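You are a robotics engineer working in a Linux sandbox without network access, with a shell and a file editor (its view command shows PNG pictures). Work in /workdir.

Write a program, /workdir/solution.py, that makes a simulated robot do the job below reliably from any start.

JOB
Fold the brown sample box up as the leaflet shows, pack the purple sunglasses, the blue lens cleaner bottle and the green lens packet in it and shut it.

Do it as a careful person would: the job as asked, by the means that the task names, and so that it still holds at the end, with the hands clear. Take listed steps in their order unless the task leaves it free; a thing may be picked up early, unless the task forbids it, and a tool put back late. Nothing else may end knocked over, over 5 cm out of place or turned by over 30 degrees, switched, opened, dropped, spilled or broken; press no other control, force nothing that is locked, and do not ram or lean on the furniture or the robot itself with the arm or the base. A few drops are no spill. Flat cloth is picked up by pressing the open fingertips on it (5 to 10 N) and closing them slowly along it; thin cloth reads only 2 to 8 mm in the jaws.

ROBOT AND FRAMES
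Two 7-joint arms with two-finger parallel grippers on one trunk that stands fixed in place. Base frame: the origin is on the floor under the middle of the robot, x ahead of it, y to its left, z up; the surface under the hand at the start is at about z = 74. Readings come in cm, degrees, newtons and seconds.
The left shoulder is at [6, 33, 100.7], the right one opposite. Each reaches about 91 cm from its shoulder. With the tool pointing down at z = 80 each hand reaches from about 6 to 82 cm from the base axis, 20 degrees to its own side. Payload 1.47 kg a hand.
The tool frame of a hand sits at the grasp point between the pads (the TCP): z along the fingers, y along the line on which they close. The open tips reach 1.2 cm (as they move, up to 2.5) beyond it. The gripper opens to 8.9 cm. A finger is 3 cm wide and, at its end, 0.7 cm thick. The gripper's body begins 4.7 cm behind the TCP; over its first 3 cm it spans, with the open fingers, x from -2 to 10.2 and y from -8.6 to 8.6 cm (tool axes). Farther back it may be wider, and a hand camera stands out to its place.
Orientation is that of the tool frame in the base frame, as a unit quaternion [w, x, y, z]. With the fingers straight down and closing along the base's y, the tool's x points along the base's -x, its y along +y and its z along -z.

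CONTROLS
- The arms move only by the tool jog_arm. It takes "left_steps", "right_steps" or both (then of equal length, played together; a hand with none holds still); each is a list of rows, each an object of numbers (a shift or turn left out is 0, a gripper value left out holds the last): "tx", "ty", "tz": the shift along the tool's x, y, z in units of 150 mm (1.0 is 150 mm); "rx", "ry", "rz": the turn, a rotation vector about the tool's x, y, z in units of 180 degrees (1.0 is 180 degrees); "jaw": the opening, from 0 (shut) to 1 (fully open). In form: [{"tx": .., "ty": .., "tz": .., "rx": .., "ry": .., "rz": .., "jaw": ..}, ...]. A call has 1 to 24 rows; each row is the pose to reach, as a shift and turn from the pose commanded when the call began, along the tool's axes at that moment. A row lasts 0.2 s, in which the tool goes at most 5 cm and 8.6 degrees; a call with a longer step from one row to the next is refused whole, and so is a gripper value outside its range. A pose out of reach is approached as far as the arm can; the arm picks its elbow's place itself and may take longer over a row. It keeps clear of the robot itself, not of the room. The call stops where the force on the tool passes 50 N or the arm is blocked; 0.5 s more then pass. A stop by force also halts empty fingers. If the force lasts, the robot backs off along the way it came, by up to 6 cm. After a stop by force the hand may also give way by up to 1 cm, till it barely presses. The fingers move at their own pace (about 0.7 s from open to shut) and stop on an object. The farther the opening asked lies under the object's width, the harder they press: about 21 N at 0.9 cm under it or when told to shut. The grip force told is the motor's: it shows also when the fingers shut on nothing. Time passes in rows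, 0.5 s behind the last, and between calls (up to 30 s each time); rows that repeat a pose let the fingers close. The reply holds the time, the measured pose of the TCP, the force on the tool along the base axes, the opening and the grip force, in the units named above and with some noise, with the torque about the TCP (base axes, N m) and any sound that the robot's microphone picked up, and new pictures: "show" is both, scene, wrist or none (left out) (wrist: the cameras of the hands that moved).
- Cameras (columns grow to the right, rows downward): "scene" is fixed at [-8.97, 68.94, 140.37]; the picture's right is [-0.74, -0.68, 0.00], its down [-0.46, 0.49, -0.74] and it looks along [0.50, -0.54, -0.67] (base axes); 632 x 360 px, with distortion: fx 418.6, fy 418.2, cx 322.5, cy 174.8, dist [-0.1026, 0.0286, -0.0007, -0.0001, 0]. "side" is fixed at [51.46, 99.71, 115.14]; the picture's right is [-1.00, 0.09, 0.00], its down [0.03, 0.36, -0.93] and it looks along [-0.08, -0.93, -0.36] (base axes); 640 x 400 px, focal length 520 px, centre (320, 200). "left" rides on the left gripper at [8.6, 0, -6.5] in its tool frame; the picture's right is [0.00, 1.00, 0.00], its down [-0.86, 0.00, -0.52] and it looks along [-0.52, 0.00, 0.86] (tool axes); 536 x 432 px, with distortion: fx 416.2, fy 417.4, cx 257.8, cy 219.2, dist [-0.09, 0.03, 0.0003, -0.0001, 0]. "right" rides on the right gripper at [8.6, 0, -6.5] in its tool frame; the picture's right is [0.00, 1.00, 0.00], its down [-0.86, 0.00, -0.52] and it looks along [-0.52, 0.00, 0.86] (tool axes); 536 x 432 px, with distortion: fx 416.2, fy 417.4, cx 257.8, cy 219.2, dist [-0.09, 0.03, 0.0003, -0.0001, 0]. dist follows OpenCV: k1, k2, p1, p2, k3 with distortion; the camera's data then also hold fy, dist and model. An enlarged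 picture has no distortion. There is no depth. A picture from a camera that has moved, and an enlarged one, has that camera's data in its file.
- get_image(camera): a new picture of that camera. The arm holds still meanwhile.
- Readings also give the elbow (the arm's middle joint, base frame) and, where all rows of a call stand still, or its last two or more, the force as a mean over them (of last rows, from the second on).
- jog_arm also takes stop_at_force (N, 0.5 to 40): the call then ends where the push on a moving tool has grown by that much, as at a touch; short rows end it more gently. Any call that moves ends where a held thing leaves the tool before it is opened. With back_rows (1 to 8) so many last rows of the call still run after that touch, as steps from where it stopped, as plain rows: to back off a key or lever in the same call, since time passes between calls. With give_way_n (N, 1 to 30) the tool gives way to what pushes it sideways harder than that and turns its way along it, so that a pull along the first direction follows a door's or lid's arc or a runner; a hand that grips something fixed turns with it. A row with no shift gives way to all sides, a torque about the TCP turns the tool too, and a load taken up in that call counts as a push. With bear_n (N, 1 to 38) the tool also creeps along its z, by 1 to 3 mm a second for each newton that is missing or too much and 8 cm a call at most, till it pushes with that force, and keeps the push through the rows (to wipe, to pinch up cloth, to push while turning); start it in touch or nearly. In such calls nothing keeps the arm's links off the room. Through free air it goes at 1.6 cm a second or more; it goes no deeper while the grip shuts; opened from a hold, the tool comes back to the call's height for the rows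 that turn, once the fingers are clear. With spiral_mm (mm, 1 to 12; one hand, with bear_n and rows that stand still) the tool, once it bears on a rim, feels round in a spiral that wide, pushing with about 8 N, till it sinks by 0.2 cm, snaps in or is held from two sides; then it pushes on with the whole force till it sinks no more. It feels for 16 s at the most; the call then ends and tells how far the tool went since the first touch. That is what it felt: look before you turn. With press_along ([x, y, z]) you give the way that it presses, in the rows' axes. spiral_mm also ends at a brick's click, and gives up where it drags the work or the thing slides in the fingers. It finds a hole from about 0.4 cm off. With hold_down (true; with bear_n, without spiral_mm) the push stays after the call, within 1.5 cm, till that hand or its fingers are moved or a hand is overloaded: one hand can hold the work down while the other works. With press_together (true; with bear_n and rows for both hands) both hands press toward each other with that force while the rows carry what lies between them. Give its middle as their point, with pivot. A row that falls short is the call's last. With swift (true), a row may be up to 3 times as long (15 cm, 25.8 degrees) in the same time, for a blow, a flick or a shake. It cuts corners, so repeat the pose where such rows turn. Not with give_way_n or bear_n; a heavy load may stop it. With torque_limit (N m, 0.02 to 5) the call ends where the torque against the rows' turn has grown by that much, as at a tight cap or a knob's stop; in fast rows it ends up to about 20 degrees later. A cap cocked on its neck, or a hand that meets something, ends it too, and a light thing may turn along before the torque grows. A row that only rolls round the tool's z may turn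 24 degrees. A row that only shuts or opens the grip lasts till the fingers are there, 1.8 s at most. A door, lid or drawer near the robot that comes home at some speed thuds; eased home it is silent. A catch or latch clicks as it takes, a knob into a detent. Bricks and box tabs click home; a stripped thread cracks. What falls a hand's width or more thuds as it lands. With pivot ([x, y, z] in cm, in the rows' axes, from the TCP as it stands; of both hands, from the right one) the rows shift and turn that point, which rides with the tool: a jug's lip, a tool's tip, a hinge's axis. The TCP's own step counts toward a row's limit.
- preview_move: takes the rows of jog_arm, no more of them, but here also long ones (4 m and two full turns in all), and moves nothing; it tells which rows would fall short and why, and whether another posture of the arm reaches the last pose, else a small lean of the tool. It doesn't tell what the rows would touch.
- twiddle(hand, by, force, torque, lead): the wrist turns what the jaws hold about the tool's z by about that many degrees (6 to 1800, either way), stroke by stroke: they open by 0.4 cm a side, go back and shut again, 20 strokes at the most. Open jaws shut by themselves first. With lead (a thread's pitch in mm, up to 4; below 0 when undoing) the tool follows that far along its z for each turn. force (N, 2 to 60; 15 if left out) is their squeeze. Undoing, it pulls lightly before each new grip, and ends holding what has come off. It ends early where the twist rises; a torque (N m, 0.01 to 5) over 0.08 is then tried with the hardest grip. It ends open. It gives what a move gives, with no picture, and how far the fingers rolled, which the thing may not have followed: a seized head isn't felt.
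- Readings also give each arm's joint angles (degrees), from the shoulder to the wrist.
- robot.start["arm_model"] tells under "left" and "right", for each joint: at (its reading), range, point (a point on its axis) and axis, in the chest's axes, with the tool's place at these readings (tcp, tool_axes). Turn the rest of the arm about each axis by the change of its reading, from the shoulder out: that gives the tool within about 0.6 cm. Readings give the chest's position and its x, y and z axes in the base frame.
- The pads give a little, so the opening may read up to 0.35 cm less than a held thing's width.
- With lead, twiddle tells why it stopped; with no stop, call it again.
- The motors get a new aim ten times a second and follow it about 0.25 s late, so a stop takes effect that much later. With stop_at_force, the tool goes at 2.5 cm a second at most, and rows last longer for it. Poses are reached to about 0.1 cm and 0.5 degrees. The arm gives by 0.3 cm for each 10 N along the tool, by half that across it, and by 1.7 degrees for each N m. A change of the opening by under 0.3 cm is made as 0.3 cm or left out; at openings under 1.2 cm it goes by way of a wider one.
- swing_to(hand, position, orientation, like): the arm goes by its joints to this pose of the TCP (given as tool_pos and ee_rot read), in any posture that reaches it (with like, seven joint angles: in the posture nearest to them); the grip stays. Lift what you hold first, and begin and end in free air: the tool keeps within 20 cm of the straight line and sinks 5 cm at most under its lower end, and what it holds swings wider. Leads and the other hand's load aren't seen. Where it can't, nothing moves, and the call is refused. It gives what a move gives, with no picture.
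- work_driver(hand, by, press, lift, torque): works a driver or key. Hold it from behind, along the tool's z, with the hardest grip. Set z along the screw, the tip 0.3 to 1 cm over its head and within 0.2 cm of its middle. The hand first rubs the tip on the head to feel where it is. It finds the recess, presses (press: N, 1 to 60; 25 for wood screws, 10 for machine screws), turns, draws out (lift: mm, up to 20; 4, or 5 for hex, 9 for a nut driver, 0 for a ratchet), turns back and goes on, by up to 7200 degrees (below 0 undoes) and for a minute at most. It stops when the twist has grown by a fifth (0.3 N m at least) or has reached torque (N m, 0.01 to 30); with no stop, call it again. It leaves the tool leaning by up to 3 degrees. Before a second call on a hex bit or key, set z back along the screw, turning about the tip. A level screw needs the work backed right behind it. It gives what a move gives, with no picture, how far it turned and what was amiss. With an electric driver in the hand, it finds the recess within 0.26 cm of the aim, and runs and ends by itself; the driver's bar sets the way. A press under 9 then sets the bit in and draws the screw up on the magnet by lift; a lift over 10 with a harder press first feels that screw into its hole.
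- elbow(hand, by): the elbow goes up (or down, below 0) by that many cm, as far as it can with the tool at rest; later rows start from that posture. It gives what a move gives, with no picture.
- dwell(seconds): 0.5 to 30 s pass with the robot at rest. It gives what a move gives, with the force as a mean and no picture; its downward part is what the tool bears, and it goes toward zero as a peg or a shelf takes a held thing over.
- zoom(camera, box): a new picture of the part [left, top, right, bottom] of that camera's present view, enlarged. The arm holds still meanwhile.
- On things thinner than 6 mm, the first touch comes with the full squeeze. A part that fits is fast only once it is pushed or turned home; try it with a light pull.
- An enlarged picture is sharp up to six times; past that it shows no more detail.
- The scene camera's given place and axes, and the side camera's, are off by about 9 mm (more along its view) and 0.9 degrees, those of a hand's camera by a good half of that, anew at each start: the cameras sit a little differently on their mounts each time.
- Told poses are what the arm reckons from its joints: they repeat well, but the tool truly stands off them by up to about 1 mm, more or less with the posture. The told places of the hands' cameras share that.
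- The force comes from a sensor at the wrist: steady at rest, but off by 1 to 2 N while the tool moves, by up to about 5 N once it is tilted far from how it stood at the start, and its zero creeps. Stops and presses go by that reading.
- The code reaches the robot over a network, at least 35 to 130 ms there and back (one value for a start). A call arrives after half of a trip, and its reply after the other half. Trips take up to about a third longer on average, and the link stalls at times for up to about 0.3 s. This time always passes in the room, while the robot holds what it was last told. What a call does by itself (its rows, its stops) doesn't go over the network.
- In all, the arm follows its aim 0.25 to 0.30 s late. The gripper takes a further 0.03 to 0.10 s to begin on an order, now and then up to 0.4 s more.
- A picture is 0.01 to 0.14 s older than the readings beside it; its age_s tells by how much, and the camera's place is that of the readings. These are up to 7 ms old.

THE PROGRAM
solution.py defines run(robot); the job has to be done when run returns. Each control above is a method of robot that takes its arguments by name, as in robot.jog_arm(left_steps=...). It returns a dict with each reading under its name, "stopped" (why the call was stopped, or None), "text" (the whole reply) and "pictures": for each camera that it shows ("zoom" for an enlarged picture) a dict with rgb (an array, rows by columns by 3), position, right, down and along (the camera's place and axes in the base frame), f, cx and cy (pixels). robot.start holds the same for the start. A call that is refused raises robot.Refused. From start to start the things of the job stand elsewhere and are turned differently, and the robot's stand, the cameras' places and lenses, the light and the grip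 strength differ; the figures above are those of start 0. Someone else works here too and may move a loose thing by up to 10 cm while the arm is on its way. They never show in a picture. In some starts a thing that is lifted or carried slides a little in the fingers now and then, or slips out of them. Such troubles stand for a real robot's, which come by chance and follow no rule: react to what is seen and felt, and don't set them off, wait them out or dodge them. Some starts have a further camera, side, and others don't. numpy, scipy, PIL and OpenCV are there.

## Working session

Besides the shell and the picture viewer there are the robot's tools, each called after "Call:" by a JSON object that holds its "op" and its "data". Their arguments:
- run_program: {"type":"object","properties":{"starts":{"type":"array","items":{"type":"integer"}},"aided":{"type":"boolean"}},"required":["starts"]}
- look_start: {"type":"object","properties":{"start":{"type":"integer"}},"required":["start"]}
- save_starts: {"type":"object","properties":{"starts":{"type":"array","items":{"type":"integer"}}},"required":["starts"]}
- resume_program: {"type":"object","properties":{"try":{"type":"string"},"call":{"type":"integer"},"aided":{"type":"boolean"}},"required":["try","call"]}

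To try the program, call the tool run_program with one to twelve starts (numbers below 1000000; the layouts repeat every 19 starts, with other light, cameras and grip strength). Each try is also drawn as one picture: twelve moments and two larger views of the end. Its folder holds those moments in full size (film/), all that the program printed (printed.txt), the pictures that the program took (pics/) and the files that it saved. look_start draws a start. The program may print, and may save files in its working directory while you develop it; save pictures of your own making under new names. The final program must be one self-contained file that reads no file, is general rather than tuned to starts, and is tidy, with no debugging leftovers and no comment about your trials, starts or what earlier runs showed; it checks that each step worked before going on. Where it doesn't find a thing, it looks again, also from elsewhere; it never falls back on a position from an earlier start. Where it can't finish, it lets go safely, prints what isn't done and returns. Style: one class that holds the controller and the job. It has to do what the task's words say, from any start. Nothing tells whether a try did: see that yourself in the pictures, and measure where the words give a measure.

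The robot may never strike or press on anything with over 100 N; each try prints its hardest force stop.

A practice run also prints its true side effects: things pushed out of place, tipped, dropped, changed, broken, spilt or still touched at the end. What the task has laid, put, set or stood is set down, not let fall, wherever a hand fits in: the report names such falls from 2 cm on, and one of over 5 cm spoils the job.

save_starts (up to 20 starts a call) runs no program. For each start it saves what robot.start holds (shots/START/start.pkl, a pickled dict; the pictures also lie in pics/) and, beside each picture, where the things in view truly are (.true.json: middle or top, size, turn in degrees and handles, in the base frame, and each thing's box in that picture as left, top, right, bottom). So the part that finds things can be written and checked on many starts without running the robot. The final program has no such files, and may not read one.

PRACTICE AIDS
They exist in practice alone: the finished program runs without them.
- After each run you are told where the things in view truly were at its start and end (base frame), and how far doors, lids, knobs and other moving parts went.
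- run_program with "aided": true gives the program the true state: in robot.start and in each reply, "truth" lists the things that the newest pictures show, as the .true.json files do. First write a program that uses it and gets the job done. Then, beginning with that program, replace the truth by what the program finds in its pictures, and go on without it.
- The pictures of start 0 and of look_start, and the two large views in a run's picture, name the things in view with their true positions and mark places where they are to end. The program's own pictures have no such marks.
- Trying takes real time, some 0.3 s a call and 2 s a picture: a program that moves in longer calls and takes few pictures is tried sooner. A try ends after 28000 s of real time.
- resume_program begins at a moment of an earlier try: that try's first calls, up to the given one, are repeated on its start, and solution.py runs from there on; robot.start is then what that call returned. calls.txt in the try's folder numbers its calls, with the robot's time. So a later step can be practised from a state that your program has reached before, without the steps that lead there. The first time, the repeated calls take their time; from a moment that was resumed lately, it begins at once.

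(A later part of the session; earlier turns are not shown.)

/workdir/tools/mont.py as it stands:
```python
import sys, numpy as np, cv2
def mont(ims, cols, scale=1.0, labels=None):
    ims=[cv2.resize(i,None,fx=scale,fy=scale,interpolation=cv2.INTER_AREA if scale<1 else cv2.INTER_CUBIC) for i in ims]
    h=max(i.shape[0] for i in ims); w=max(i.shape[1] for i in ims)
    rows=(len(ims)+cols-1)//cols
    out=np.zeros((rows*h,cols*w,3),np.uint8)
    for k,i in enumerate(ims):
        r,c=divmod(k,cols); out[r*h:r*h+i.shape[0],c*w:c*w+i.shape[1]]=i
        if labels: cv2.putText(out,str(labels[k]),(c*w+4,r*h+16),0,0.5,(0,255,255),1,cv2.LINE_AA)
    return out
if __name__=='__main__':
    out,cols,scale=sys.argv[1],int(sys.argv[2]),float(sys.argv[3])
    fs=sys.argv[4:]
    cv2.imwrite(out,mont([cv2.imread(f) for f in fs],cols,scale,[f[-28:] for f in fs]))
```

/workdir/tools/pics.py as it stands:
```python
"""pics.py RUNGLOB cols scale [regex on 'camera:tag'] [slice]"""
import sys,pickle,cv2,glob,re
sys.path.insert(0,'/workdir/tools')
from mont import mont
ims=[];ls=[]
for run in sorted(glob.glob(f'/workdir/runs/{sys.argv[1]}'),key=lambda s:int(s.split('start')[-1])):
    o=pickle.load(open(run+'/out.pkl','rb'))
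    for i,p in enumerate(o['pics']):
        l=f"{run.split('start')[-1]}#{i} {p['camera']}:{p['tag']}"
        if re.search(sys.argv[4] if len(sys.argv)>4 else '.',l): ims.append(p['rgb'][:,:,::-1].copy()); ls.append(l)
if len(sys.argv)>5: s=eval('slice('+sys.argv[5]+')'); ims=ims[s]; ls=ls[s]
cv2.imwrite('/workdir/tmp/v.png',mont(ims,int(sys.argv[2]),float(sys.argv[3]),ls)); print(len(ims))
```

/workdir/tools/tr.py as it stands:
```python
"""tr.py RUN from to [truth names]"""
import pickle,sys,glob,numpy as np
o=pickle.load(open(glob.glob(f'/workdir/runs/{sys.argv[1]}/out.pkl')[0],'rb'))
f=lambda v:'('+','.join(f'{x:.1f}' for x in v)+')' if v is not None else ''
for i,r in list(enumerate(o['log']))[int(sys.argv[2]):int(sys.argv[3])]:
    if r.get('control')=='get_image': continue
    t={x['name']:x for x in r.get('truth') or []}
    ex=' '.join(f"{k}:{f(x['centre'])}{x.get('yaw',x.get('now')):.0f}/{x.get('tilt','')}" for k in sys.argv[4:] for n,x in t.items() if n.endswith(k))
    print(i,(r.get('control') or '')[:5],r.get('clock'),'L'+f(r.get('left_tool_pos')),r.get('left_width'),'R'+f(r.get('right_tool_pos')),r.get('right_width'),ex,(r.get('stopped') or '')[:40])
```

```bash
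cd /workdir && python3 tools/tr.py 055_start23 130 165 "sample box" "front wall" "inner wall" "wall top"; ls runs/055_start23 runs/055_start23/film | head -40
```

```text
130 jog_a 265.4 L(40.5,18.6,77.1) 0.0 R(23.7,14.2,78.7) 8.93 sample box:(35.8,15.0,74.1)-90/0 front wall:(26.1,15.0,74.6)10/ inner wall:(21.3,15.0,76.2)8/ wall top:(23.6,15.0,75.1)9/ 
131 jog_a 266.8 L(40.5,18.6,77.1) 0.0 R(25.0,14.3,81.0) 8.89 sample box:(35.8,15.1,74.1)-90/0 front wall:(26.3,15.0,75.0)23/ inner wall:(22.2,15.0,78.0)12/ wall top:(24.0,15.0,76.1)14/ 
132 jog_a 268.6 L(40.5,18.6,77.1) 0.0 R(31.3,14.3,84.7) 8.89 sample box:(35.8,15.0,74.1)-90/0 front wall:(27.9,15.0,76.4)77/ inner wall:(27.4,15.0,81.4)7/ wall top:(27.4,15.0,78.9)8/ 
133 dwell 272.1 L(40.5,18.6,77.1) 0.0 R(31.4,14.3,84.7) 8.89 sample box:(35.8,15.0,74.1)-90/0 front wall:(27.9,15.0,76.4)77/ inner wall:(27.4,15.0,81.4)6/ wall top:(27.4,15.0,78.9)7/ 
134 jog_a 274.9 L(40.5,18.6,77.1) 0.0 R(24.1,14.3,89.0) 8.89 sample box:(35.8,15.0,74.1)-90/0 front wall:(26.7,15.0,75.6)41/ inner wall:(22.9,15.0,79.1)1/ wall top:(24.8,15.0,77.3)1/ 
135 jog_a 276.5 L(40.2,18.7,89.8) 0.0 R(24.2,14.3,89.0) 8.89 sample box:(35.7,15.1,74.2)-90/0 front wall:(26.6,15.0,75.6)41/ inner wall:(22.8,15.0,79.1)1/ wall top:(24.6,15.0,77.3)1/ 
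136 jog_a 278.8 L(38.9,28.1,99.7) 8.89 R(24.2,14.3,89.0) 8.89 sample box:(35.7,15.1,74.2)-90/0 front wall:(26.6,15.0,75.6)41/ inner wall:(22.8,15.0,79.1)1/ wall top:(24.6,15.0,77.3)1/ 
137 swing 282.6 L(38.9,28.1,99.7) 8.89 R(39.0,2.1,99.7) 8.89 sample box:(35.7,15.1,74.2)-90/0 front wall:(26.6,15.0,75.6)41/ inner wall:(22.8,15.0,79.1)1/ wall top:(24.6,15.0,77.3)1/ 
140 jog_a 285.3 L(40.6,18.6,89.2) 0.0 R(39.0,2.1,99.7) 8.89 sample box:(35.7,15.1,74.2)-90/0 front wall:(26.6,15.0,75.6)41/ inner wall:(22.8,15.0,79.1)1/ wall top:(24.6,15.0,77.3)1/ 
141 jog_a 286.3 L(40.5,18.6,82.8) 0.0 R(39.0,2.1,99.7) 8.89 sample box:(35.7,15.1,74.2)-90/0 front wall:(26.6,15.0,75.6)41/ wall top:(24.6,15.0,77.3)1/ 
142 jog_a 288.8 L(40.5,18.6,78.2) 0.0 R(39.0,2.1,99.7) 8.89 sample box:(35.7,15.1,74.2)-90/0 front wall:(26.6,15.0,75.6)41/ wall top:(24.6,15.0,77.3)1/ 
143 jog_a 290.6 L(40.5,18.6,77.1) 0.0 R(38.9,2.1,99.7) 8.89 sample box:(35.7,15.1,74.1)-90/0 front wall:(26.6,15.0,75.6)41/ wall top:(24.6,15.0,77.3)1/ 
144 jog_a 292.0 L(40.5,18.6,77.1) 0.0 R(38.9,2.2,99.7) 8.89 sample box:(35.7,15.1,74.1)-90/0 front wall:(26.6,15.0,75.6)41/ wall top:(24.6,15.0,77.3)1/ 
146 swing 295.9 L(40.5,18.6,77.1) 0.0 R(17.8,10.1,89.8) 8.89 sample box:(35.7,15.1,74.1)-90/0 front wall:(26.6,15.0,75.6)41/ inner wall:(22.8,15.0,79.1)1/ wall top:(24.7,15.0,77.3)1/ 
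147 jog_a 297.4 L(40.5,18.6,77.1) 0.0 R(17.8,10.0,89.8) 0.0 sample box:(35.7,15.1,74.1)-90/0 front wall:(26.6,15.0,75.6)41/ inner wall:(22.8,15.0,79.1)1/ wall top:(24.7,15.0,77.3)1/ 
148 jog_a 300.4 L(40.5,18.6,77.1) 0.0 R(27.4,10.0,84.5) 0.0 sample box:(35.8,15.1,74.1)-90/0 front wall:(28.3,15.0,76.4)89/ inner wall:(28.6,15.0,81.5)4/ wall top:(28.3,15.0,79.0)5/ 
149 jog_a 302.8 L(40.6,18.6,77.1) 0.0 R(31.9,10.1,82.2) 0.0 sample box:(35.8,15.0,74.1)-90/0 front wall:(28.4,15.0,76.4)91/ inner wall:(31.2,15.0,79.4)13/ wall top:(28.8,15.0,78.8)64/ 
150 jog_a 304.9 L(40.6,18.6,77.1) 0.0 R(29.9,10.1,82.1) 4.28 sample box:(35.8,15.0,74.1)-90/0 front wall:(28.4,15.0,76.4)90/ inner wall:(31.2,15.0,79.4)10/ wall top:(28.7,15.0,78.8)69/ 
151 jog_a 307.4 L(40.6,18.6,77.1) 0.0 R(29.8,10.2,78.3) 2.84 sample box:(35.8,15.0,74.1)-90/0 front wall:(28.4,15.0,76.4)91/ inner wall:(30.4,15.0,76.7)47/ wall top:(28.8,15.0,78.6)98/ 
152 jog_a 309.6 L(40.6,18.6,77.1) 0.0 R(29.4,10.2,78.2) 2.02 sample box:(35.9,15.0,74.2)-89/0 front wall:(28.4,14.9,76.4)89/ inner wall:(29.9,14.9,76.6)66/ wall top:(28.7,14.9,78.6)94/ 
153 jog_a 312.4 L(40.6,18.6,77.1) 0.0 R(29.2,10.1,78.4) 1.66 sample box:(35.9,15.0,74.3)-89/1 front wall:(28.4,14.9,76.6)88/ inner wall:(29.6,14.9,76.8)86/ wall top:(28.8,14.9,78.9)80/ 
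154 jog_a 313.2 L(40.6,18.6,77.1) 0.0 R(29.3,10.1,78.5) 2.56 sample box:(35.6,15.0,74.1)-90/0 front wall:(28.1,14.9,76.4)87/ inner wall:(29.8,14.9,76.9)68/ wall top:(28.3,14.9,78.7)83/ stopped in row 2 (left hand): the force 
155 jog_a 314.2 L(40.6,18.6,77.1) 0.0 R(29.2,10.1,78.4) 3.82 sample box:(35.6,15.0,74.1)-90/0 front wall:(28.1,14.9,76.4)86/ inner wall:(30.0,14.9,77.1)62/ wall top:(28.3,14.9,78.7)80/ 
156 jog_a 317.6 L(40.6,18.6,77.1) 0.0 R(29.0,10.0,98.0) 3.74 sample box:(35.6,14.9,74.1)-90/0 front wall:(26.8,14.9,75.9)52/ inner wall:(27.5,14.9,79.5)43/ wall top:(25.5,14.9,78.0)53/ 
157 jog_a 318.6 L(40.7,18.6,77.2) 1.19 R(29.0,10.0,97.9) 3.74 sample box:(35.4,15.2,74.1)-89/0 front wall:(26.6,15.0,75.9)52/ inner wall:(27.3,15.1,79.5)43/ wall top:(25.3,15.0,78.0)53/ 
158 jog_a 322.2 L(43.0,21.1,97.9) 1.19 R(29.0,10.0,97.9) 3.74 sample box:(35.4,15.2,74.2)-89/0 front wall:(26.6,15.1,75.9)51/ inner wall:(27.2,15.1,79.5)43/ wall top:(25.3,15.1,78.0)53/ 
159 jog_a 324.4 L(38.9,28.1,99.7) 8.89 R(29.0,10.0,97.9) 3.74 sample box:(35.4,15.2,74.2)-89/0 front wall:(26.6,15.1,75.9)51/ inner wall:(27.2,15.1,79.5)43/ wall top:(25.3,15.1,78.0)53/ 
160 swing 328.4 L(38.9,28.1,99.7) 8.89 R(39.2,2.1,99.7) 3.74 sample box:(35.4,15.2,74.2)-89/0 front wall:(26.6,15.1,75.9)51/ inner wall:(27.2,15.1,79.5)43/ wall top:(25.3,15.1,78.0)53/ 
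161 jog_a 330.4 L(38.9,28.1,99.7) 8.89 R(39.1,2.1,99.7) 8.89 sample box:(35.4,15.2,74.2)-89/0 front wall:(26.6,15.1,75.9)51/ inner wall:(27.2,15.1,79.5)43/ wall top:(25.3,15.1,78.0)53/ 
164 jog_a 332.3 L(37.3,40.4,101.2) 8.89 R(39.2,2.2,99.7) 8.89 sample box:(35.4,15.2,74.2)-89/0 front wall:(26.6,15.1,75.9)51/ inner wall:(27.2,15.1,79.5)43/ wall top:(25.3,15.1,78.0)53/ 
runs/055_start23:
calls.txt
film
film.png
log.txt
out.pkl
pics
printed.txt
solution.py

runs/055_start23/film:
00_0s.png
01_33s.png
02_56s.png
03_86s.png
04_119s.png
05_151s.png
06_190s.png
07_245s.png
08_307s.png
09_384s.png
10_478s.png
11_586s.png
```

```bash
cd /workdir && grep -n -B8 -A8 "TROUBLE" runs/055_start32/log.txt | cut -c1-220; python3 tools/tr.py 055_start32 200 215 "sample box" "back wall" "right lid wing" "lid"; python3 - <<'E'
import pickle
for run,i in (('055_start23',153),('055_start23',154),('055_start32',210),('055_start32',211)):
    o=pickle.load(open(f'/workdir/runs/{run}/out.pkl','rb'))
    print(run,i,o['log'][i]['text'][:1500]); print()
E
cat runs/055_start23/printed.txt runs/055_start32/printed.txt; sed -n 150,158p runs/055_start23/calls.txt | cut -c1-250;  sed -n 206,214p runs/055_start32/calls.txt | cut -c1-250
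```

```text
52-183 t381 tipped back=-1 lid=0 0.96 L[-1  0 -1] R[0 0 0] e(0.30,0.10,0.0) tilt16
53-185 t384 down back=-1 lid=8 lw=4 L[-1  0 -2] R[1 0 3] e(-0.20,0.10,0.0) tilt2
54-186 t387 swept back=-1 lid=9 lw=3 L[ 0  0 -1] R[-1 -1  2] e(0.00,-0.10,0.0) tilt1
55-  fit#33 0.99 e(-0.04,0.03,-0.3) back=42/42 lid=-0/0 lbe=97/93 rbe=97/94
56-  fit#34 0.99 e(-0.07,-0.01,-0.3) 
57-205 t432 pinched back=86 lid=0 rw=0 0.32 L[ 0 -4 28] R[0 1 1] e(-0.07,-0.01,-0.3)
58-208 t441 bent back=39 lid=-0 rw=60 L[ 0 -4 28] R[0 0 0] e(-0.07,-0.01,-0.3)
59-   !! 211 stopped in row 6 (left hand): the force on the tool passed its limit at 50 N (the readings are from after the stop); the commanded pose is now the measured one
60:211 t446 TROUBLE fold_wing stopped in row 6 (left hand): the force on the tool passed its limit at 50 N (the readings are from after the stop); the commanded pose is now the measured one L[ 0 -1  2] R[-1  0  1] e(0.33
61-  fit#36 1.00 e(-0.03,0.04,0.3) back=38/38 lid=-1/-1 lbe=97/93 rw=54/54 rbe=97/94
62-  fit#37 0.98 e(-0.06,-0.01,0.4) 
63-230 t486 creased back=86 lid=4 rw=172 0.61 L[ 0 -3 28] R[4 1 0] e(-0.16,-0.11,-0.6)
64-  fit#39 1.00 e(0.04,0.07,0.1) back=42/42 lid=0/0 lbe=97/93 rbe=97/94
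65-  fit#40 0.99 e(-0.02,0.03,0.1) 
66-248 t523 pinched back=86 lid=0 lw=-0 0.32 L[-2  1  0] R[ 6 -5 28] e(-0.02,0.03,-0.9)
67-251 t531 bent back=39 lid=-0 lw=60 L[0 0 0] R[ 5 -4 28] e(-0.02,-0.07,-0.9)
68-256 t544 creased back=86 lid=4 lw=172 0.64 L[-3  1  0] R[ 5 -3 28] e(-0.22,0.03,1.1)
200 jog_a 420.7 L(37.1,19.3,77.1) 0.0 R(48.0,4.0,99.7) 8.84 sample box:(38.1,16.9,74.1)-90/0 back wall:(47.2,16.8,75.7)42/ lid:(54.0,16.8,81.8)0/ 
201 jog_a 422.1 L(37.1,19.3,77.1) 0.0 R(48.0,4.0,99.8) 8.84 sample box:(38.1,16.9,74.1)-90/0 back wall:(47.2,16.8,75.7)42/ lid:(54.0,16.8,81.8)0/ 
203 swing 427.0 L(37.1,19.3,77.1) 0.0 R(57.2,4.6,90.9) 8.84 sample box:(38.1,16.9,74.1)-90/0 back wall:(47.2,16.8,75.7)42/ right lid wing:(54.2,6.4,82.0)0/ 
204 jog_a 428.0 L(37.1,19.3,77.1) 0.0 R(57.2,4.6,90.9) 8.03 sample box:(38.1,16.9,74.1)-90/0 back wall:(47.2,16.8,75.7)42/ right lid wing:(54.2,6.4,82.0)0/ 
205 jog_a 431.6 L(37.1,19.3,77.1) 0.0 R(46.0,4.4,90.5) 0.32 sample box:(38.1,16.9,74.1)-90/0 back wall:(45.6,16.8,76.4)86/ right lid wing:(45.9,6.4,85.8)0/ 
206 jog_a 437.0 L(37.1,19.3,77.1) 0.0 R(42.4,7.0,90.6) 0.32 sample box:(38.1,16.9,74.1)-90/0 back wall:(45.7,16.8,76.4)85/ right lid wing:(44.4,7.6,85.9)73/ lid:(46.0,16.8,85.5)4/ 
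207 jog_a 438.1 L(37.1,19.3,77.1) 0.0 R(42.7,6.3,90.6) 0.32 sample box:(38.1,16.9,74.1)-90/0 back wall:(45.7,16.8,76.4)85/ right lid wing:(44.4,7.3,85.9)60/ 
208 jog_a 440.9 L(37.1,19.3,77.1) 0.0 R(43.1,6.3,100.0) 4.0 sample box:(38.1,16.9,74.1)-90/0 back wall:(47.3,16.8,75.6)39/ lid:(54.5,16.8,81.2)-0/ 
209 swing 443.5 L(37.1,19.3,77.1) 0.0 R(56.1,1.7,91.6) 4.0 sample box:(38.1,16.9,74.1)-90/0 back wall:(47.3,16.8,75.6)39/ right lid wing:(53.8,7.1,82.5)56/ 
210 jog_a 444.8 L(37.1,19.3,77.1) 0.0 R(56.0,1.7,91.7) 8.0 sample box:(38.1,16.9,74.1)-90/0 back wall:(47.3,16.8,75.6)39/ right lid wing:(53.8,7.1,82.5)56/ 
211 jog_a 446.5 L(37.1,19.4,77.2) 0.0 R(54.0,8.6,83.8) 8.0 sample box:(37.7,17.5,74.1)-91/0 back wall:(47.0,17.3,75.5)37/ right lid wing:(53.5,7.5,82.3)54/ lid:(54.3,17.1,81.0)-0/ stopped in row 6 (left hand): the force 
212 jog_a 448.3 L(37.1,19.4,77.2) 0.0 R(53.9,8.4,83.5) 8.87 sample box:(37.8,17.5,74.1)-91/0 back wall:(47.0,17.4,75.5)38/ right lid wing:(53.5,7.6,82.4)54/ lid:(54.3,17.3,81.1)-0/ 
213 jog_a 451.2 L(37.1,19.4,77.2) 0.0 R(57.3,5.5,97.8) 8.87 sample box:(37.8,17.5,74.1)-91/0 back wall:(47.0,17.4,75.5)38/ right lid wing:(53.5,7.6,82.4)54/ 
214 jog_a 452.3 L(37.3,19.4,77.2) 1.16 R(57.3,5.5,97.8) 8.87 sample box:(37.5,17.5,74.1)-91/0 back wall:(46.7,17.4,75.5)38/ right lid wing:(53.3,7.6,82.3)54/ 
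055_start23 153 clock: 312.4
left_tool_pos: [40.6, 18.58, 77.13]
left_ee_rot: [0.103, 0.892, 0.371, -0.237]
left_contact_force: [-2.7, -0.2, 27.9]
left_still pressing with: 28
left_wrist_torque: [-0.02, 0.0, 0.05]
left_width: 0.0
left_grasp_force: 22.0
left_joint angles: [9.1, 16.0, 1.5, 133.9, 31.3, 52.2, 31.5]
left_elbow: [18.91, 30.8, 127.39]
right_tool_pos: [29.18, 10.13, 78.43]
right_ee_rot: [0.004, 0.704, 0.71, 0.007]
right_contact_force: [3.9, 4.6, -3.7]
right_wrist_torque: [0.09, -0.31, 0.31]
right_width: 1.66
right_grasp_force: 27.6
right_joint angles: [66.9, 20.1, -5.0, 124.5, 1.8, 34.8, -29.8]
right_elbow: [12.3, -19.4, 126.4]
right joints allow a turn about the tool's z of: [240.0, -190.0]
chest position: [-0.05, -0.01, 100.7]
chest axes: [[1.0, 0.0, 0.0003], [0.0, 1.0, 0.0001], [-0.0003, -0.0001, 1.0]]

055_start23 154 clock: 313.2
left_tool_pos: [40.6, 18.58, 77.14]
left_ee_rot: [0.103, 0.891, 0.372, -0.239]
left_contact_force: [-1.5, 0.8, 2.1]
left_wrist_torque: [-0.01, -0.04, 0.04]
left_width: 0.0
left_grasp_force: 21.6
left_joint angles: [9.0, 16.0, 1.5, 133.8, 31.3, 52.4, 31.6]
left_elbow: [19.01, 30.8, 127.4]
right_tool_pos: [29.26, 10.07, 78.48]
right_ee_rot: [0.004, 0.705, 0.709, 0.004]
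right_contact_force: [1.7, -0.6, 1.8]
right_wrist_torque: [0.0, 0.02, 0.0]
right_width: 2.56
right_grasp_force: 1.3
right_joint angles: [66.7, 20.1, -4.9, 124.4, 1.8, 35.4, -29.7]
right_elbow: [12.3, -19.4, 126.4]
right joints allow a turn about the tool's z of: [240.0, -190.0]
chest position: [-0.01, -0.0, 100.7]
chest axes: [[1.0, 0.0, 0.0], [0.0, 1.0, 0.0], [0.0, 0.0, 1.0]]
stops so far: 1, the hardest at 50 N
stopped in row 2 (left hand): the force on the tool passed its limit at 50 N (the readings are from after the stop); the commanded pose is now the measured one

055_start32 210 clock: 444.8
left_tool_pos: [37.13, 19.29, 77.11]
left_ee_rot: [0.175, 0.69, 0.682, -0.168]
left_contact_force: [-3.8, -0.4, 27.2]
left_mean force: [-3.95, -0.35, 27.25]
left_still pressing with: 28
left_wrist_torque: [-0.01, 0.04, 0.05]
left_width: 0.0
left_grasp_force: 13.7
left_joint angles: [19.0, 1.3, -4.2, 155.9, 63.6, 30.4, 46.1]
left_elbow: [11.71, 31.41, 129.91]
right_tool_pos: [56.04, 1.71, 91.65]
right_ee_rot: [-0.337, 0.707, 0.62, -0.041]
right_contact_force: [-0.8, -0.2, -0.7]
right_mean force: [-0.76, -0.08, -0.55]
right_wrist_torque: [0.07, -0.08, -0.04]
right_width: 8.0
right_grasp_force: 0.0
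right_joint angles: [21.4, 45.1, -0.1, 64.8, 34.8, 90.6, -67.3]
right_elbow: [28.81, -24.1, 117.72]
right joints allow a turn about the tool's z of: [250.0, -140.0]
chest position: [-0.04, -0.01, 100.7]
chest axes: [[1.0, 0.0, 0.0004], [0.0, 1.0, 0.0002], [-0.0004, -0.0002, 1.0]]

055_start32 211 clock: 446.5
left_tool_pos: [37.1, 19.36, 77.17]
left_ee_rot: [0.173, 0.69, 0.683, -0.167]
left_contact_force: [-0.9, -0.3, 1.5]
left_wrist_torque: [-0.01, -0.06, 0.06]
left_width: 0.0
left_grasp_force: 14.5
left_joint angles: [19.0, 1.0, -4.3, 156.0, 62.8, 30.4, 46.9]
left_elbow: [11.6, 31.5, 129.88]
right_tool_pos: [54.05, 8.63, 83.8]
right_ee_rot: [-0.334, 0.707, 0.622, -0.036]
right_contact_force: [0.0, 1.1, 1.4]
right_wrist_torque: [-0.11, -0.09, 0.06]
right_width: 8.0
right_grasp_force: 0.0
right_joint angles: [26.8, 51.6, 2.5, 66.7, 35.6, 78.9, -66.6]
right_elbow: [29.3, -21.0, 114.81]
right joints allow a turn about the tool's z of: [250.0, -140.0]
chest position: [-0.03, 0.03, 100.7]
chest axes: [[1.0, 0.0, 0.0003], [0.0, 1.0, -0.0002], [-0.0003, 0.0002, 1.0]]
stops so far: 1, the hardest at 50 N
stopped in row 6 (left hand): the force on the tool passed its limit at 50 N (the readings are from after the stop); the commanded pose is now the measured one

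lock_front is broken off: stopped in row 2 (left hand): the force on the tool passed its limit at 50 N (the readings are from after the stop); the commanded pose is now the measured one
RuntimeError('the back does not stay folded')
fold_wing is broken off: stopped in row 6 (left hand): the force on the tool passed its limit at 50 N (the readings are from after the stop); the commanded pose is now the measured one
DONE
150 304.9 s jog_arm
151 307.4 s jog_arm
152 309.6 s jog_arm
153 312.4 s jog_arm
154 313.2 s jog_arm
155 314.2 s jog_arm
156 317.6 s jog_arm
157 318.6 s jog_arm
158 322.2 s jog_arm
206 437.0 s jog_arm
207 438.1 s jog_arm
208 440.9 s jog_arm
209 443.5 s swing_to
210 444.8 s jog_arm
211 446.5 s jog_arm
212 448.3 s jog_arm
213 451.2 s jog_arm
214 452.3 s jog_arm
```

```bash
cd /workdir && sed -n '/CHECKPOINT fold_lid/,$p' runs/055_start31/log.txt | cut -c1-200 | head -50; for r in runs/05[135]_*; do echo $r $(grep -c " shut front" $r/log.txt) $(grep " shut front" $r/log.txt | awk '{print $7}') "|" $(grep " ease " $r/log.txt | awk '{print $4}'); done
```

```text
CHECKPOINT fold_lid 276
  fit#47 1.00 e(-0.17,0.01,0.1) 
  seen#49 sunglasses err(0.01,0.10,-1) score 0.88 0.13 true in box [30.6  7.9  2.2] yaw 7 tilt 1
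282 t574 misplaced 32.6 L[0 0 0] R[0 0 0] e(-0.17,0.01,0.1)
286 t583 gripped 0.39 4.12 16.2 L[0 0 0] R[-1  0  0] e(-0.17,0.01,0.1)
287 t587 carried 4.12 16.4 L[0 0 0] R[0 1 0] e(-0.17,0.01,0.1)
289 t595 set down -0.03 4.12 L[0 0 0] R[-1  0  0] e(-0.17,0.01,0.1)
  fit#50 0.99 e(-0.19,-0.03,0.2) 
  seen#51 sunglasses err(-0.20,-0.00,0) score 0.86 0.12 true in box [-0.2 -2.7  2. ] yaw 0 tilt 1
296 t601 misplaced 0.21 L[0 0 0] R[-1  0  0] e(-0.19,-0.03,0.2)
  fit#52 0.99 e(-0.17,-0.02,0.2) 
  seen#54 bottle err(-0.36,0.01,-1) score 0.86 0.18 true in box [26.9 -0.9  1.5] yaw 10 tilt 0
302 t606 misplaced 36.52 L[0 0 0] R[-1  0  0] e(-0.17,-0.02,0.2)
306 t615 gripped 0.42 3.24 16.4 L[ 0 -1  0] R[-1  0  0] e(-0.17,-0.02,0.2)
308 t622 carried 3.24 15.7 L[0 0 0] R[ 0  0 -1] e(-0.17,-0.02,0.2)
310 t630 set down -0.05 3.24 L[0 0 0] R[0 0 0] e(-0.17,-0.02,0.2)
  fit#55 0.99 e(-0.17,-0.03,0.2) 
  seen#56 bottle err(0.06,-0.16,0) score 0.86 0.16 true in box [3.2 4.3 1.3] yaw 88 tilt 0
  seen#57 bottle err(-0.04,-0.18,-1) score 0.82 0.17 true in box [3.2 4.3 1.3] yaw 88 tilt 0
319 t637 misplaced 5.87 L[0 0 0] R[0 0 0] e(-0.17,-0.03,0.2)
321 t640 TROUBLE transfer a finger came down on something L[0 0 0] R[0 0 0] e(-0.07,0.07,0.2)
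  fit#58 0.98 e(-0.09,0.04,-0.2) 
  seen#59 bottle err(0.07,-0.28,-1) score 0.85 0.16 true in box [3.2 4.4 1.3] yaw 88 tilt 0
  seen#60 bottle err(-0.14,-0.19,-1) score 0.81 0.17 true in box [3.2 4.4 1.3] yaw 88 tilt 0
330 t649 misplaced 5.81 L[0 0 0] R[ 0  0 -1] e(-0.09,0.04,-0.2)
332 t652 TROUBLE transfer a finger came down on something L[0 0 0] R[0 0 0] e(-0.09,0.04,-0.2)
  fit#61 0.97 e(-0.07,0.03,-0.3) 
  seen#62 bottle err(0.07,-0.28,-1) score 0.86 0.16 true in box [3.2 4.4 1.3] yaw 88 tilt 0
  seen#63 bottle err(-0.03,-0.28,-1) score 0.82 0.17 true in box [3.2 4.4 1.3] yaw 88 tilt 0
341 t661 misplaced 5.89 L[0 0 0] R[ 0  0 -1] e(-0.07,0.03,-0.3)
343 t664 TROUBLE transfer a finger came down on something L[ 0 -1  0] R[-1  0  0] e(-0.07,0.13,-0.3)
  fit#64 0.96 e(-0.03,0.09,-0.4) 
  seen#65 bottle err(0.06,-0.18,-1) score 0.86 0.16 true in box [3.1 4.4 1.3] yaw 88 tilt 0
  seen#66 bottle err(-0.04,-0.18,-1) score 0.82 0.17 true in box [3.1 4.4 1.3] yaw 88 tilt 0
352 t673 misplaced 5.84 L[ 0 -1  0] R[-1  0  0] e(-0.03,0.09,-0.4)
354 t678 TROUBLE transfer a finger came down on something L[ 0 -1  0] R[-1  0  0] e(-0.23,0.19,-0.4)
  fit#67 0.94 e(-0.07,0.10,0.4) 
  seen#68 bottle err(0.05,-0.12,1) score 0.85 0.17 true in box [3.1 4.3 1.3] yaw 88 tilt 0
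  seen#69 bottle err(-0.15,-0.12,1) score 0.82 0.17 true in box [3.1 4.3 1.3] yaw 88 tilt 0
363 t686 misplaced 5.78 L[ 0 -1  0] R[-1  0  0] e(-0.07,0.10,0.4)
365 t690 TROUBLE transfer a finger came down on something L[ 0 -1  0] R[-1  0  0] e(-0.07,0.10,0.4)
  fit#70 0.94 e(-0.08,0.02,-0.2) 
  seen#71 bottle err(0.15,-0.20,1) score 0.85 0.17 true in box [3.2 4.2 1.3] yaw 88 tilt 0
  seen#72 bottle err(-0.15,-0.12,0) score 0.82 0.17 true in box [3.2 4.2 1.3] yaw 88 tilt 0
374 t700 misplaced 5.73 L[0 0 0] R[ 0  0 -1] e(-0.08,0.02,-0.2)
376 t703 TROUBLE transfer a finger came down on something L[0 0 0] R[ 0  0 -1] e(-0.08,0.02,-0.2)
Traceback (most recent call last):
  File "solution.py", line 1439, in run
    try: main(d)
         ~~~~^^^
runs/051_start1 4 3.36 3.36 3.36 0.96 | 2
runs/051_start10 3 1.52 1.81 1.04 | 2
runs/051_start3 0 |
runs/051_start8 2 1.53 0.96 | 2
runs/053_start19 1 0.96 | 2
runs/053_start22 1 0.94 | 2
runs/053_start24 2 1.55 0.97 | 2
runs/053_start25 2 1.69 0.97 | 2
runs/053_start28 2 1.56 0.96 | 2
runs/053_start30 1 0.95 | 2
runs/055_start21 2 1.29 0.96 | 2
runs/055_start23 1 1.66 |
runs/055_start26 1 0.97 | 2
runs/055_start31 2 1.64 0.96 | 2
runs/055_start32 3 2.03 1.48 0.96 | 2
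runs/055_start33 2 1.88 0.96 | 2
```

```bash
cd /workdir && python3 tools/tr.py 055_start31 298 324 "sample box" "cleaner bottle"; python3 tools/pics.py 055_start31 3 0.9 . '53,58'
```

```text
299 swing 603.5 L(40.5,36.9,101.2) 8.88 R(45.0,-22.1,115.1) 8.88 sample box:(38.3,12.0,74.1)-91/0 cleaner bottle:(36.9,-14.9,75.6)-81/0 
301 swing 606.1 L(40.5,36.9,101.2) 8.88 R(39.0,-14.4,93.0) 8.88 sample box:(38.3,12.0,74.1)-91/0 cleaner bottle:(36.9,-14.9,75.6)-81/0 
303 jog_a 607.7 L(40.5,36.9,101.2) 8.88 R(37.4,-14.8,82.1) 4.28 sample box:(38.3,12.0,74.1)-91/0 cleaner bottle:(36.9,-14.9,75.6)-81/0 
304 jog_a 612.3 L(40.5,36.9,101.2) 8.88 R(37.4,-14.8,76.8) 4.28 sample box:(38.3,12.0,74.1)-91/0 cleaner bottle:(42.5,-14.6,75.6)-81/0 stopped in row 20 (right hand): the forc
305 jog_a 613.1 L(40.5,36.9,101.2) 8.88 R(37.3,-14.9,77.2) 4.28 sample box:(38.3,12.0,74.1)-91/0 cleaner bottle:(42.5,-14.6,75.6)-81/0 
306 jog_a 614.6 L(40.5,36.9,101.2) 8.88 R(37.4,-14.8,77.2) 3.24 sample box:(38.3,12.0,74.1)-91/0 cleaner bottle:(42.6,-14.4,75.6)-84/0 
307 jog_a 620.1 L(40.5,36.9,101.2) 8.88 R(42.4,2.4,86.3) 3.24 sample box:(38.3,12.0,74.1)-91/0 cleaner bottle:(42.3,-2.7,84.8)177/1 
308 jog_a 621.5 L(40.5,36.9,101.2) 8.88 R(42.6,13.7,86.3) 3.24 sample box:(38.3,12.0,74.1)-91/0 cleaner bottle:(42.6,8.6,84.8)177/1 
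309 jog_a 626.8 L(40.5,36.9,101.2) 8.88 R(42.5,13.9,79.3) 3.24 sample box:(38.3,12.0,74.1)-91/0 cleaner bottle:(42.5,8.7,77.7)177/0 
310 jog_a 629.5 L(40.5,36.9,101.2) 8.88 R(42.5,13.8,77.0) 3.24 sample box:(38.3,12.0,74.1)-91/0 cleaner bottle:(42.5,8.7,75.4)177/0 stopped in row 10 (right hand): the forc
311 jog_a 630.4 L(40.5,36.9,101.2) 8.88 R(42.5,13.8,77.0) 4.04 sample box:(38.3,12.0,74.1)-91/0 cleaner bottle:(42.5,8.7,75.4)177/0 
312 jog_a 632.0 L(40.5,36.9,101.2) 8.88 R(42.5,13.7,93.0) 4.04 sample box:(38.3,12.0,74.1)-91/0 cleaner bottle:(42.5,8.7,75.4)177/0 
313 jog_a 632.8 L(40.5,36.9,101.2) 8.88 R(42.5,13.7,93.0) 4.04 sample box:(38.3,12.0,74.1)-91/0 cleaner bottle:(42.5,8.7,75.4)177/0 
315 swing 634.1 L(40.5,36.9,101.2) 8.88 R(42.5,12.3,93.0) 4.04 sample box:(38.3,12.0,74.1)-91/0 cleaner bottle:(42.5,8.7,75.4)177/0 
316 jog_a 635.2 L(40.5,36.9,101.2) 8.88 R(42.6,12.3,93.0) 8.88 sample box:(38.3,12.0,74.1)-91/0 cleaner bottle:(42.5,8.7,75.4)177/0 
318 swing 636.8 L(40.5,36.9,101.2) 8.88 R(42.2,6.3,93.1) 8.88 sample box:(38.3,12.0,74.1)-91/0 cleaner bottle:(42.5,8.7,75.4)177/0 
320 jog_a 638.5 L(40.5,36.9,101.2) 8.88 R(42.2,7.9,82.0) 4.32 sample box:(38.3,12.0,74.1)-91/0 cleaner bottle:(42.5,8.7,75.4)177/0 
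321 jog_a 640.5 L(40.5,36.9,101.2) 8.88 R(42.2,8.0,80.6) 4.32 sample box:(38.2,11.9,74.1)-91/0 cleaner bottle:(42.5,8.6,75.4)177/0 stopped in row 7 (right hand): the force
322 jog_a 641.5 L(40.5,36.9,101.2) 8.88 R(42.2,8.0,80.6) 5.52 sample box:(38.2,11.9,74.1)-91/0 cleaner bottle:(42.5,8.6,75.4)177/0 
323 jog_a 644.5 L(40.5,36.9,101.2) 8.88 R(42.2,7.9,98.1) 5.52 sample box:(38.2,11.9,74.1)-91/0 cleaner bottle:(42.5,8.6,75.4)177/0 
5
```

View /workdir/tmp/v.png

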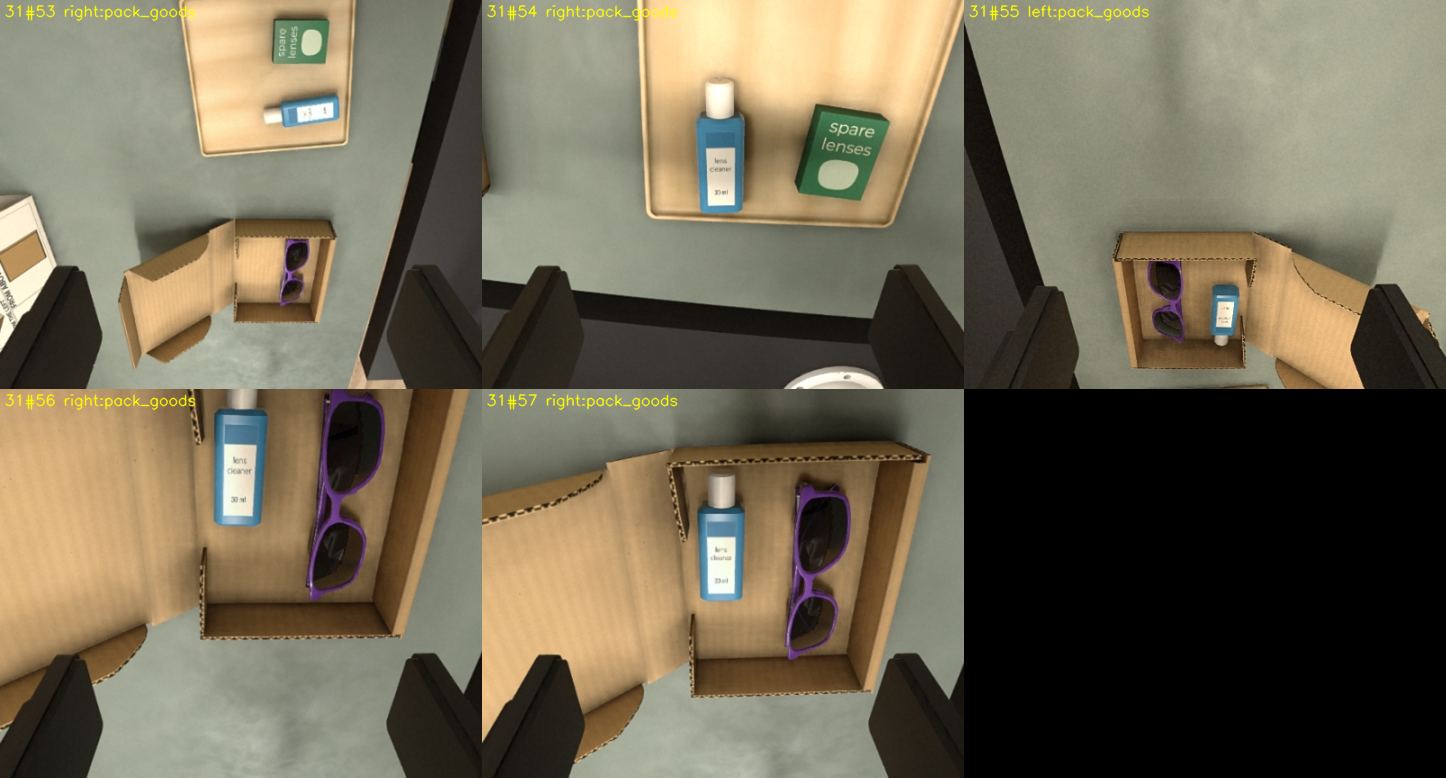

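```bash
cd /workdir && cat > tmp/q.py <<'E'
import pickle,glob,re,numpy as np
for run in sorted(glob.glob('runs/05[135]_*')):
    o=pickle.load(open(run+'/out.pkl','rb')); L=open(run+'/log.txt').read()
    out=[]
    for m in re.finditer(r'^(\d+) t\d+ creased.*? ([lr])w=',L,re.M):
        i=int(m.group(1)); h='left' if m.group(2)=='l' else 'right'
        T=lambda k,n:[t for t in o['log'][k].get('truth') or [] if t['name'].endswith(n)]
        j=i-1
        while o['log'][j]['control']!='swing_to': j-=1
        a,b=T(j,'sample box')[0],T(i-1,'sample box')[0]
        w=T(j,h+' lid wing'); bk=T(j,'back wall')
        out.append(f"{h[0]} d={np.round(np.array(b['centre'][:2])-a['centre'][:2],1)} {b['yaw']-a['yaw']:.0f} w{w[0]['now'] if w else 0:.0f} b{bk[0]['now'] if bk else 0:.0f} F{np.round(o['log'][i-1][h+'_contact_force'],0)}")
    print(run[5:],' | '.join(out))
E
python3 tmp/q.py; cat dev/model.py | head -80; cat tools/mock2.py
```

```text
051_start1 r d=[0.1 0.1] 1 w56 b38 F[ 0. -4.  1.] | r d=[0.2 0.3] 3 w98 b40 F[ 1. -3.  1.] | r d=[0.1 0.1] 1 w102 b37 F[ 1. -3.  1.] | l d=[0.2 0. ] -1 w56 b41 F[-0.  4. -0.]
051_start10 r d=[0.2 0.1] 2 w56 b37 F[ 0. -4.  0.] | r d=[0.2 0.2] 1 w99 b39 F[ 1. -2.  0.] | r d=[0.2 0.2] 2 w102 b41 F[ 1. -2. -0.] | l d=[0.2 0. ] -1 w56 b38 F[3. 3. 0.]
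051_start3 
051_start8 r d=[0.1 0. ] 1 w56 b37 F[ 1. -5.  1.] | l d=[ 0.2 -0.1] -1 w56 b38 F[1. 5. 0.]
053_start19 r d=[0.2 0.1] 1 w56 b38 F[-0. -5.  2.] | l d=[ 0.2 -0.1] -2 w56 b38 F[ 1.  5. -0.]
053_start22 r d=[0.1 0.1] 1 w56 b37 F[ 1. -6. -1.] | l d=[0.2 0. ] -1 w56 b38 F[ 1.  3. -0.]
053_start24 r d=[0.1 0.2] 1 w56 b38 F[-0. -6.  0.] | l d=[0.2 0. ] -1 w56 b38 F[-0.  4. -0.]
053_start25 r d=[0.1 0.1] 1 w56 b38 F[ 0. -4.  0.] | l d=[0.2 0. ] -1 w56 b38 F[0. 4. 0.]
053_start28 r d=[0.1 0.1] 2 w56 b39 F[ 1. -4.  1.] | l d=[ 0.2 -0.1] -1 w56 b39 F[ 1.  4. -0.]
053_start30 r d=[0.1 0.1] 1 w56 b38 F[ 0. -4.  0.] | l d=[ 0.1 -0.1] -1 w56 b38 F[2. 5. 0.]
055_start21 r d=[0.1 0.1] 1 w56 b38 F[ 1. -4.  0.] | l d=[0.3 0. ] -1 w56 b38 F[1. 4. 1.]
055_start23 
055_start26 r d=[0.1 0.1] 1 w56 b37 F[ 1. -4. -0.] | l d=[ 0.2 -0.1] -2 w55 b38 F[ 0.  5. -0.]
055_start31 r d=[0.1 0.1] 1 w56 b38 F[ 1. -4. -1.] | l d=[ 0.2 -0.1] -2 w56 b38 F[-0.  4. -0.]
055_start32 r d=[0.1 0.1] 1 w54 b38 F[ 0. -4. -0.] | l d=[ 0.2 -0.1] -2 w56 b39 F[0. 5. 0.]
055_start33 r d=[0.1 0.1] 1 w56 b38 F[ 3. -1. -0.] | l d=[0.1 0. ] -1 w56 b38 F[ 1.  2. -0.]
def panels(side=90,ear=90,front=90,top=82,inner=98,back=0,lid=0,wing=0,flap=0,**k):
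    """name -> (origin, along hinge, outward, polygon)"""
    def child(par,at,h,o,a):
        O,U,W=par; N=np.cross(U,W); O=O+U*at[0]+W*at[1]; H=U*h[0]+W*h[1]; D=U*o[0]+W*o[1]
        return O,H,D*cos(a)+N*sin(a)
    sym=lambda *p:[(x,y) for x,y in p]+[(-x,y) for x,y in p[::-1]]
    F=(Z*0.15,X,Y); P={'floor':(*F,sym((9.12,-7.4),(9.12,7.4)))}
    for sx,n in ((1,'r'),(-1,'l')):
        S=child(F,(sx*9.12,0),(0,-sx),(sx,0),k.get('side'+n,side)); P['side'+n]=(*S,sym((7.1,0),(7.1,4.53)))
        for sy,m in ((1,'b'),(-1,'f')):
            e=-sx*sy; E=child(S,(e*7.1,0),(0,-e),(e,0),k.get('ear'+n+m,ear))
            P['ear'+n+m]=(*E,[(-e*x,y) for x,y in ((0.3,0),(4.35,0),(4.35,4.6),(3.2,5.9),(0.3,5.9))])
    A=child(F,(0,-7.4),(-1,0),(0,-1),front); P['front']=(*A,sym((9.12,0),(9.12,4.53)))
    A=child(A,(0,4.53),(1,0),(0,1),top); P['top']=(*A,sym((8.8,0),(8.8,0.7)))
    A=child(A,(0,0.7),(1,0),(0,1),inner); P['inner']=(*A,sym((8.8,0),(8.55,4.47)))
    A=child(F,(0,7.4),(1,0),(0,1),back); P['back']=(*A,sym((8.9,0),(8.9,4.52)))
    A=child(A,(0,4.52),(1,0),(0,1),lid); P['lid']=(*A,sym((8.7,0),(8.7,13.77)))
    P['flap']=(*child(A,(0,13.77),(1,0),(0,1),flap),sym((8.2,0),(7.05,3.66)))
    for sx,n in ((1,'r'),(-1,'l')):
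        P['wing'+n]=(*child(A,(sx*8.7,0),(0,-sx),(sx,0),k.get('wing'+n,wing)),[(-sx*s,t) for s,t in ((0.48,0),(13.08,0),(11.78,3.6),(4.48,3.6),(2.58,2.6),(0.98,1.3))])
    return P
def block(x,y,z,st=0.4):
    ax=[np.linspace(a,b,max(2,int(abs(b-a)/st)+2)) for a,b in (x,y,z)]
    G=np.stack(np.meshgrid(*ax,indexing='ij'),-1); m=np.ones(G.shape[:3],bool); m[1:-1,1:-1,1:-1]=False
    return G[m]
def cloud(w):
    e=ext(w); k=5.2+3.4*w/8.9; C={}
    for sg,n in ((1,'+'),(-1,'-')):
        C['f'+n]=np.concatenate([block((-1.5,1.5),(sg*w/2,sg*(w/2+0.6)),(e-4.2,e),0.25),block((-.75,.75),(sg*w/2,sg*(w/2+1.28)),(e-4.2,e-0.9),0.25)])
        C['k'+n]=np.concatenate([block((-1.3,1.3),(sg*w/2,sg*(w/2+2.2)),(-3.5,e-5)),block((-1.3,1.3),(0,sg*k),(-5.5,-3.5))])
    C['body']=block((-2.5,2.5),(-5.2,5.2),(-13,-4.6),0.7); C['bb']=block((-5.5,-2.5),(-1.8,1.8),(-11.5,-7.5),0.7); C['cam']=block((6.8,10.4),(-1.5,1.5),(-8.8,-4.8),0.7)
    return C
def slab(P,pan):
    O,U,W,poly=pan; q=P-O; u=np.stack([q@U,q@W],1); h=np.abs(q@np.cross(U,W))-0.15
    a=np.array(poly,float); b=np.roll(a,-1,0); n=np.stack([(b-a)[:,1],(a-b)[:,0]],1); n/=np.linalg.norm(n,axis=1)[:,None]+1e-9
    if ((a.mean(0)-a)*n).sum()>0: n=-n
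    e=(u@n.T-(a*n).sum(1)).max(1)
    return np.where((e>0)&(h>0),np.hypot(e,h),np.maximum(e,h))
def check(d,tag,pose,near=0.8,w=None,**ang):
    if type(d.r).__name__!='Mock': return pose
    import sys
    p,R,j=pose; w=j*8.88 if w is None else w; o=[]
    for cn,c in cloud(w).items():
        P=((c@R.T+p)-d.o)@d.B
        if P[:,2].min()<near: o.append(f'{cn}:table {P[:,2].min():.1f}')
        for pn,pan in panels(**ang).items():
            s=slab(P,pan); i=s.argmin()
            if s[i]<near: o.append(f'{cn}:{pn} {s[i]:.1f}'+(f'@{P[i].round(1)}'.replace(' ]',']') if s[i]<0.1 else ''))
    print(tag,'; '.join(o),file=sys.stderr); return pose
"""kinematic dry run of stages: mock2.py 'x,y[;x,y]' stage... """
import sys,pickle,glob,os
sys.path.insert(0,'/workdir/dev')
import lib
from lib import Arm,capsules,gap,spheres,quat
from model import cloud
exec(''.join(open(f).read() for f in sorted(glob.glob('/workdir/src/[a-k]_*.py'))))
np.set_printoptions(precision=1,suppress=True,linewidth=170)
ST=pickle.load(open('/workdir/shots/7/start.pkl','rb'))
def where():
    f=sys._getframe(); o=[]
    while f:
        if f.f_code.co_filename=='<string>' and f.f_code.co_name not in('call','move','go','swing','<module>'): o.append(f'{f.f_code.co_name}:{f.f_lineno}')
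        f=f.f_back
    return '<'.join(o[:2])
class Mock:
    class Refused(Exception): pass
    def __init__(s):
        s.arm={h:Arm(ST['arm_model'][h]) for h in HANDS}; s.P={'left':(vec(45,52,116),down(Y)),'right':(vec(45,-25,116),down(-Y))}
        s.q={h:s.arm[h].planar(*s.P[h])[0] for h in HANDS}; s.w={h:8.88 for h in HANDS}; s.t=0; s.n=0; s.msg={}
        s.start={**s.reply(),'arm_model':ST['arm_model']}
    def warn(s,kind,v,txt):
        k=(where(),kind)
        if k not in s.msg or v<s.msg[k][0]: s.msg[k]=(v,txt)
    def reply(s,stopped=None):
        r={'clock':s.t,'stopped':stopped,'text':'','chest position':[0,0,100.7]}; s.n+=1
        for h in s.arm: r.update({h+'_tool_pos':list(s.P[h][0]),h+'_ee_rot':quat(s.P[h][1]),h+'_contact_force':[0,0,0],h+'_width':s.w[h],h+'_grasp_force':0,h+'_joint angles':list(s.q[h])})
        return r
    def check(s):
        C={h:capsules(s.arm[h],s.q[h],s.w[h]) for h in HANDS}
        g=gap(C['left'],C['right'])
        if g[0]<(3.5 if "sh" in g else 2): s.warn('gap',g[0],g)
        for h in HANDS:
            sh=s.arm[OTHER[h]].pt[0]; g=gap(C[h],[('ped',vec(sh[0],sh[1],70),vec(sh[0],sh[1],102),8.0)])
            if g[0]<3: s.warn('ped',g[0],(h,g))
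            a,r,n=spheres(C[h]); v=a[:,1]-r+np.where((n=='sh')|(n=='up1'),9,0)
            if v.min()<-45.3: s.warn('wall',v.min(),(round(v.min(),1),n[v.argmin()]))
            v=getattr(s,'far',99)+0.4*(a[:,2]-74)-a[:,0]-r*1.08+np.maximum(a[:,2]-r-97,0)*9
            if v.min()<2: s.warn('leaflet',v.min(),(h,round(v.min(),1),n[v.argmin()]))
            v=a[:,2]-r+np.where(n=='f',9,0)
            if v.min()<75: s.warn('table',v.min(),(h,round(v.min()-74,1),n[v.argmin()]))
            m=np.minimum(s.q[h]-s.arm[h].rng[:,0],s.arm[h].rng[:,1]-s.q[h])
            if m.min()<4: s.warn('limit',m.min(),(h,s.q[h].round()))
    def jog_arm(s,left_steps=None,right_steps=None,**k):
        S={h:r for h,r in (('left',left_steps),('right',right_steps)) if r}; P0=dict(s.P); n=len(next(iter(S.values()))); assert n<=24
        if k.get("stop_at_force",10)<10: n=max(1,n//2)
        for i in range(n):
            for h in S:
                r=S[h][i]; p=P0[h][0]+P0[h][1]@vec(*[r.get(a,0) for a in ('tx','ty','tz')])*15; R=P0[h][1]@Rotation.from_rotvec(vec(*[r.get(a,0) for a in ('rx','ry','rz')])*np.pi).as_matrix()
                assert np.linalg.norm(p-s.P[h][0])<5.01
                s.P[h]=(p,R); s.q[h],e=s.arm[h].ik(p,R,s.q[h])
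                if e>0.1: s.warn('short',-e,(h,s.q[h].round(0),round(e,1)))
                if 'jaw' in r: s.w[h]=r['jaw']*8.88
            s.t+=0.2; s.check()
        s.t+=0.6; return s.reply("touch" if k.get("stop_at_force",10)<10 else None)
    def swing_to(s,hand,position,orientation,like=None):
        s.P[hand]=(vec(*position),lib.unquat(orientation)); q0=s.q[hand]; q,e=s.arm[hand].ik(*s.P[hand],like); s.t+=4
        if e>0.1: s.warn('swing short',-e,(hand,q.round(0),round(e,1)))
        for t in np.linspace(0,1,15): s.q[hand]=q0+(q-q0)*t; s.check()
        return s.reply()
    def dwell(s,seconds): s.t+=seconds; return s.reply()
class Dry(BoxJob):
    def look(s,h): return None
    def fit(s,*a,**k): return 1
    def track(s,*a,**k): return True
    def covered(s,*a): return 1
    def close_front(s):
        try: super().close_front()
        except RuntimeError: pass
    def attempt(s,a,*k): a(*k); return True
    def felt(s,h,z): return vec(SIDE_OF[h]*10,0,10)
if os.path.exists('/workdir/tools/stubs.py'): exec(open('/workdir/tools/stubs.py').read())
if __name__=='__main__':
    for xy in sys.argv[1].split(';'):
        m=Mock(); d=Dry(m); x,y=map(float,xy.split(',')); d.box.update(x=x,y=y); d.table_edge=x-16.6; d.work=vec(x,y,-90); d.room_ahead=67 if (x,y)==(36,15) else 99; m.far=d.room_ahead
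        for st in sys.argv[2:]: exec(st if '(' in st else f'd.{st}()')
        print('==',xy,m.n,'calls',round(m.t),'s')
        for k,v in m.msg.items(): print('  ',*k,v[1])
```

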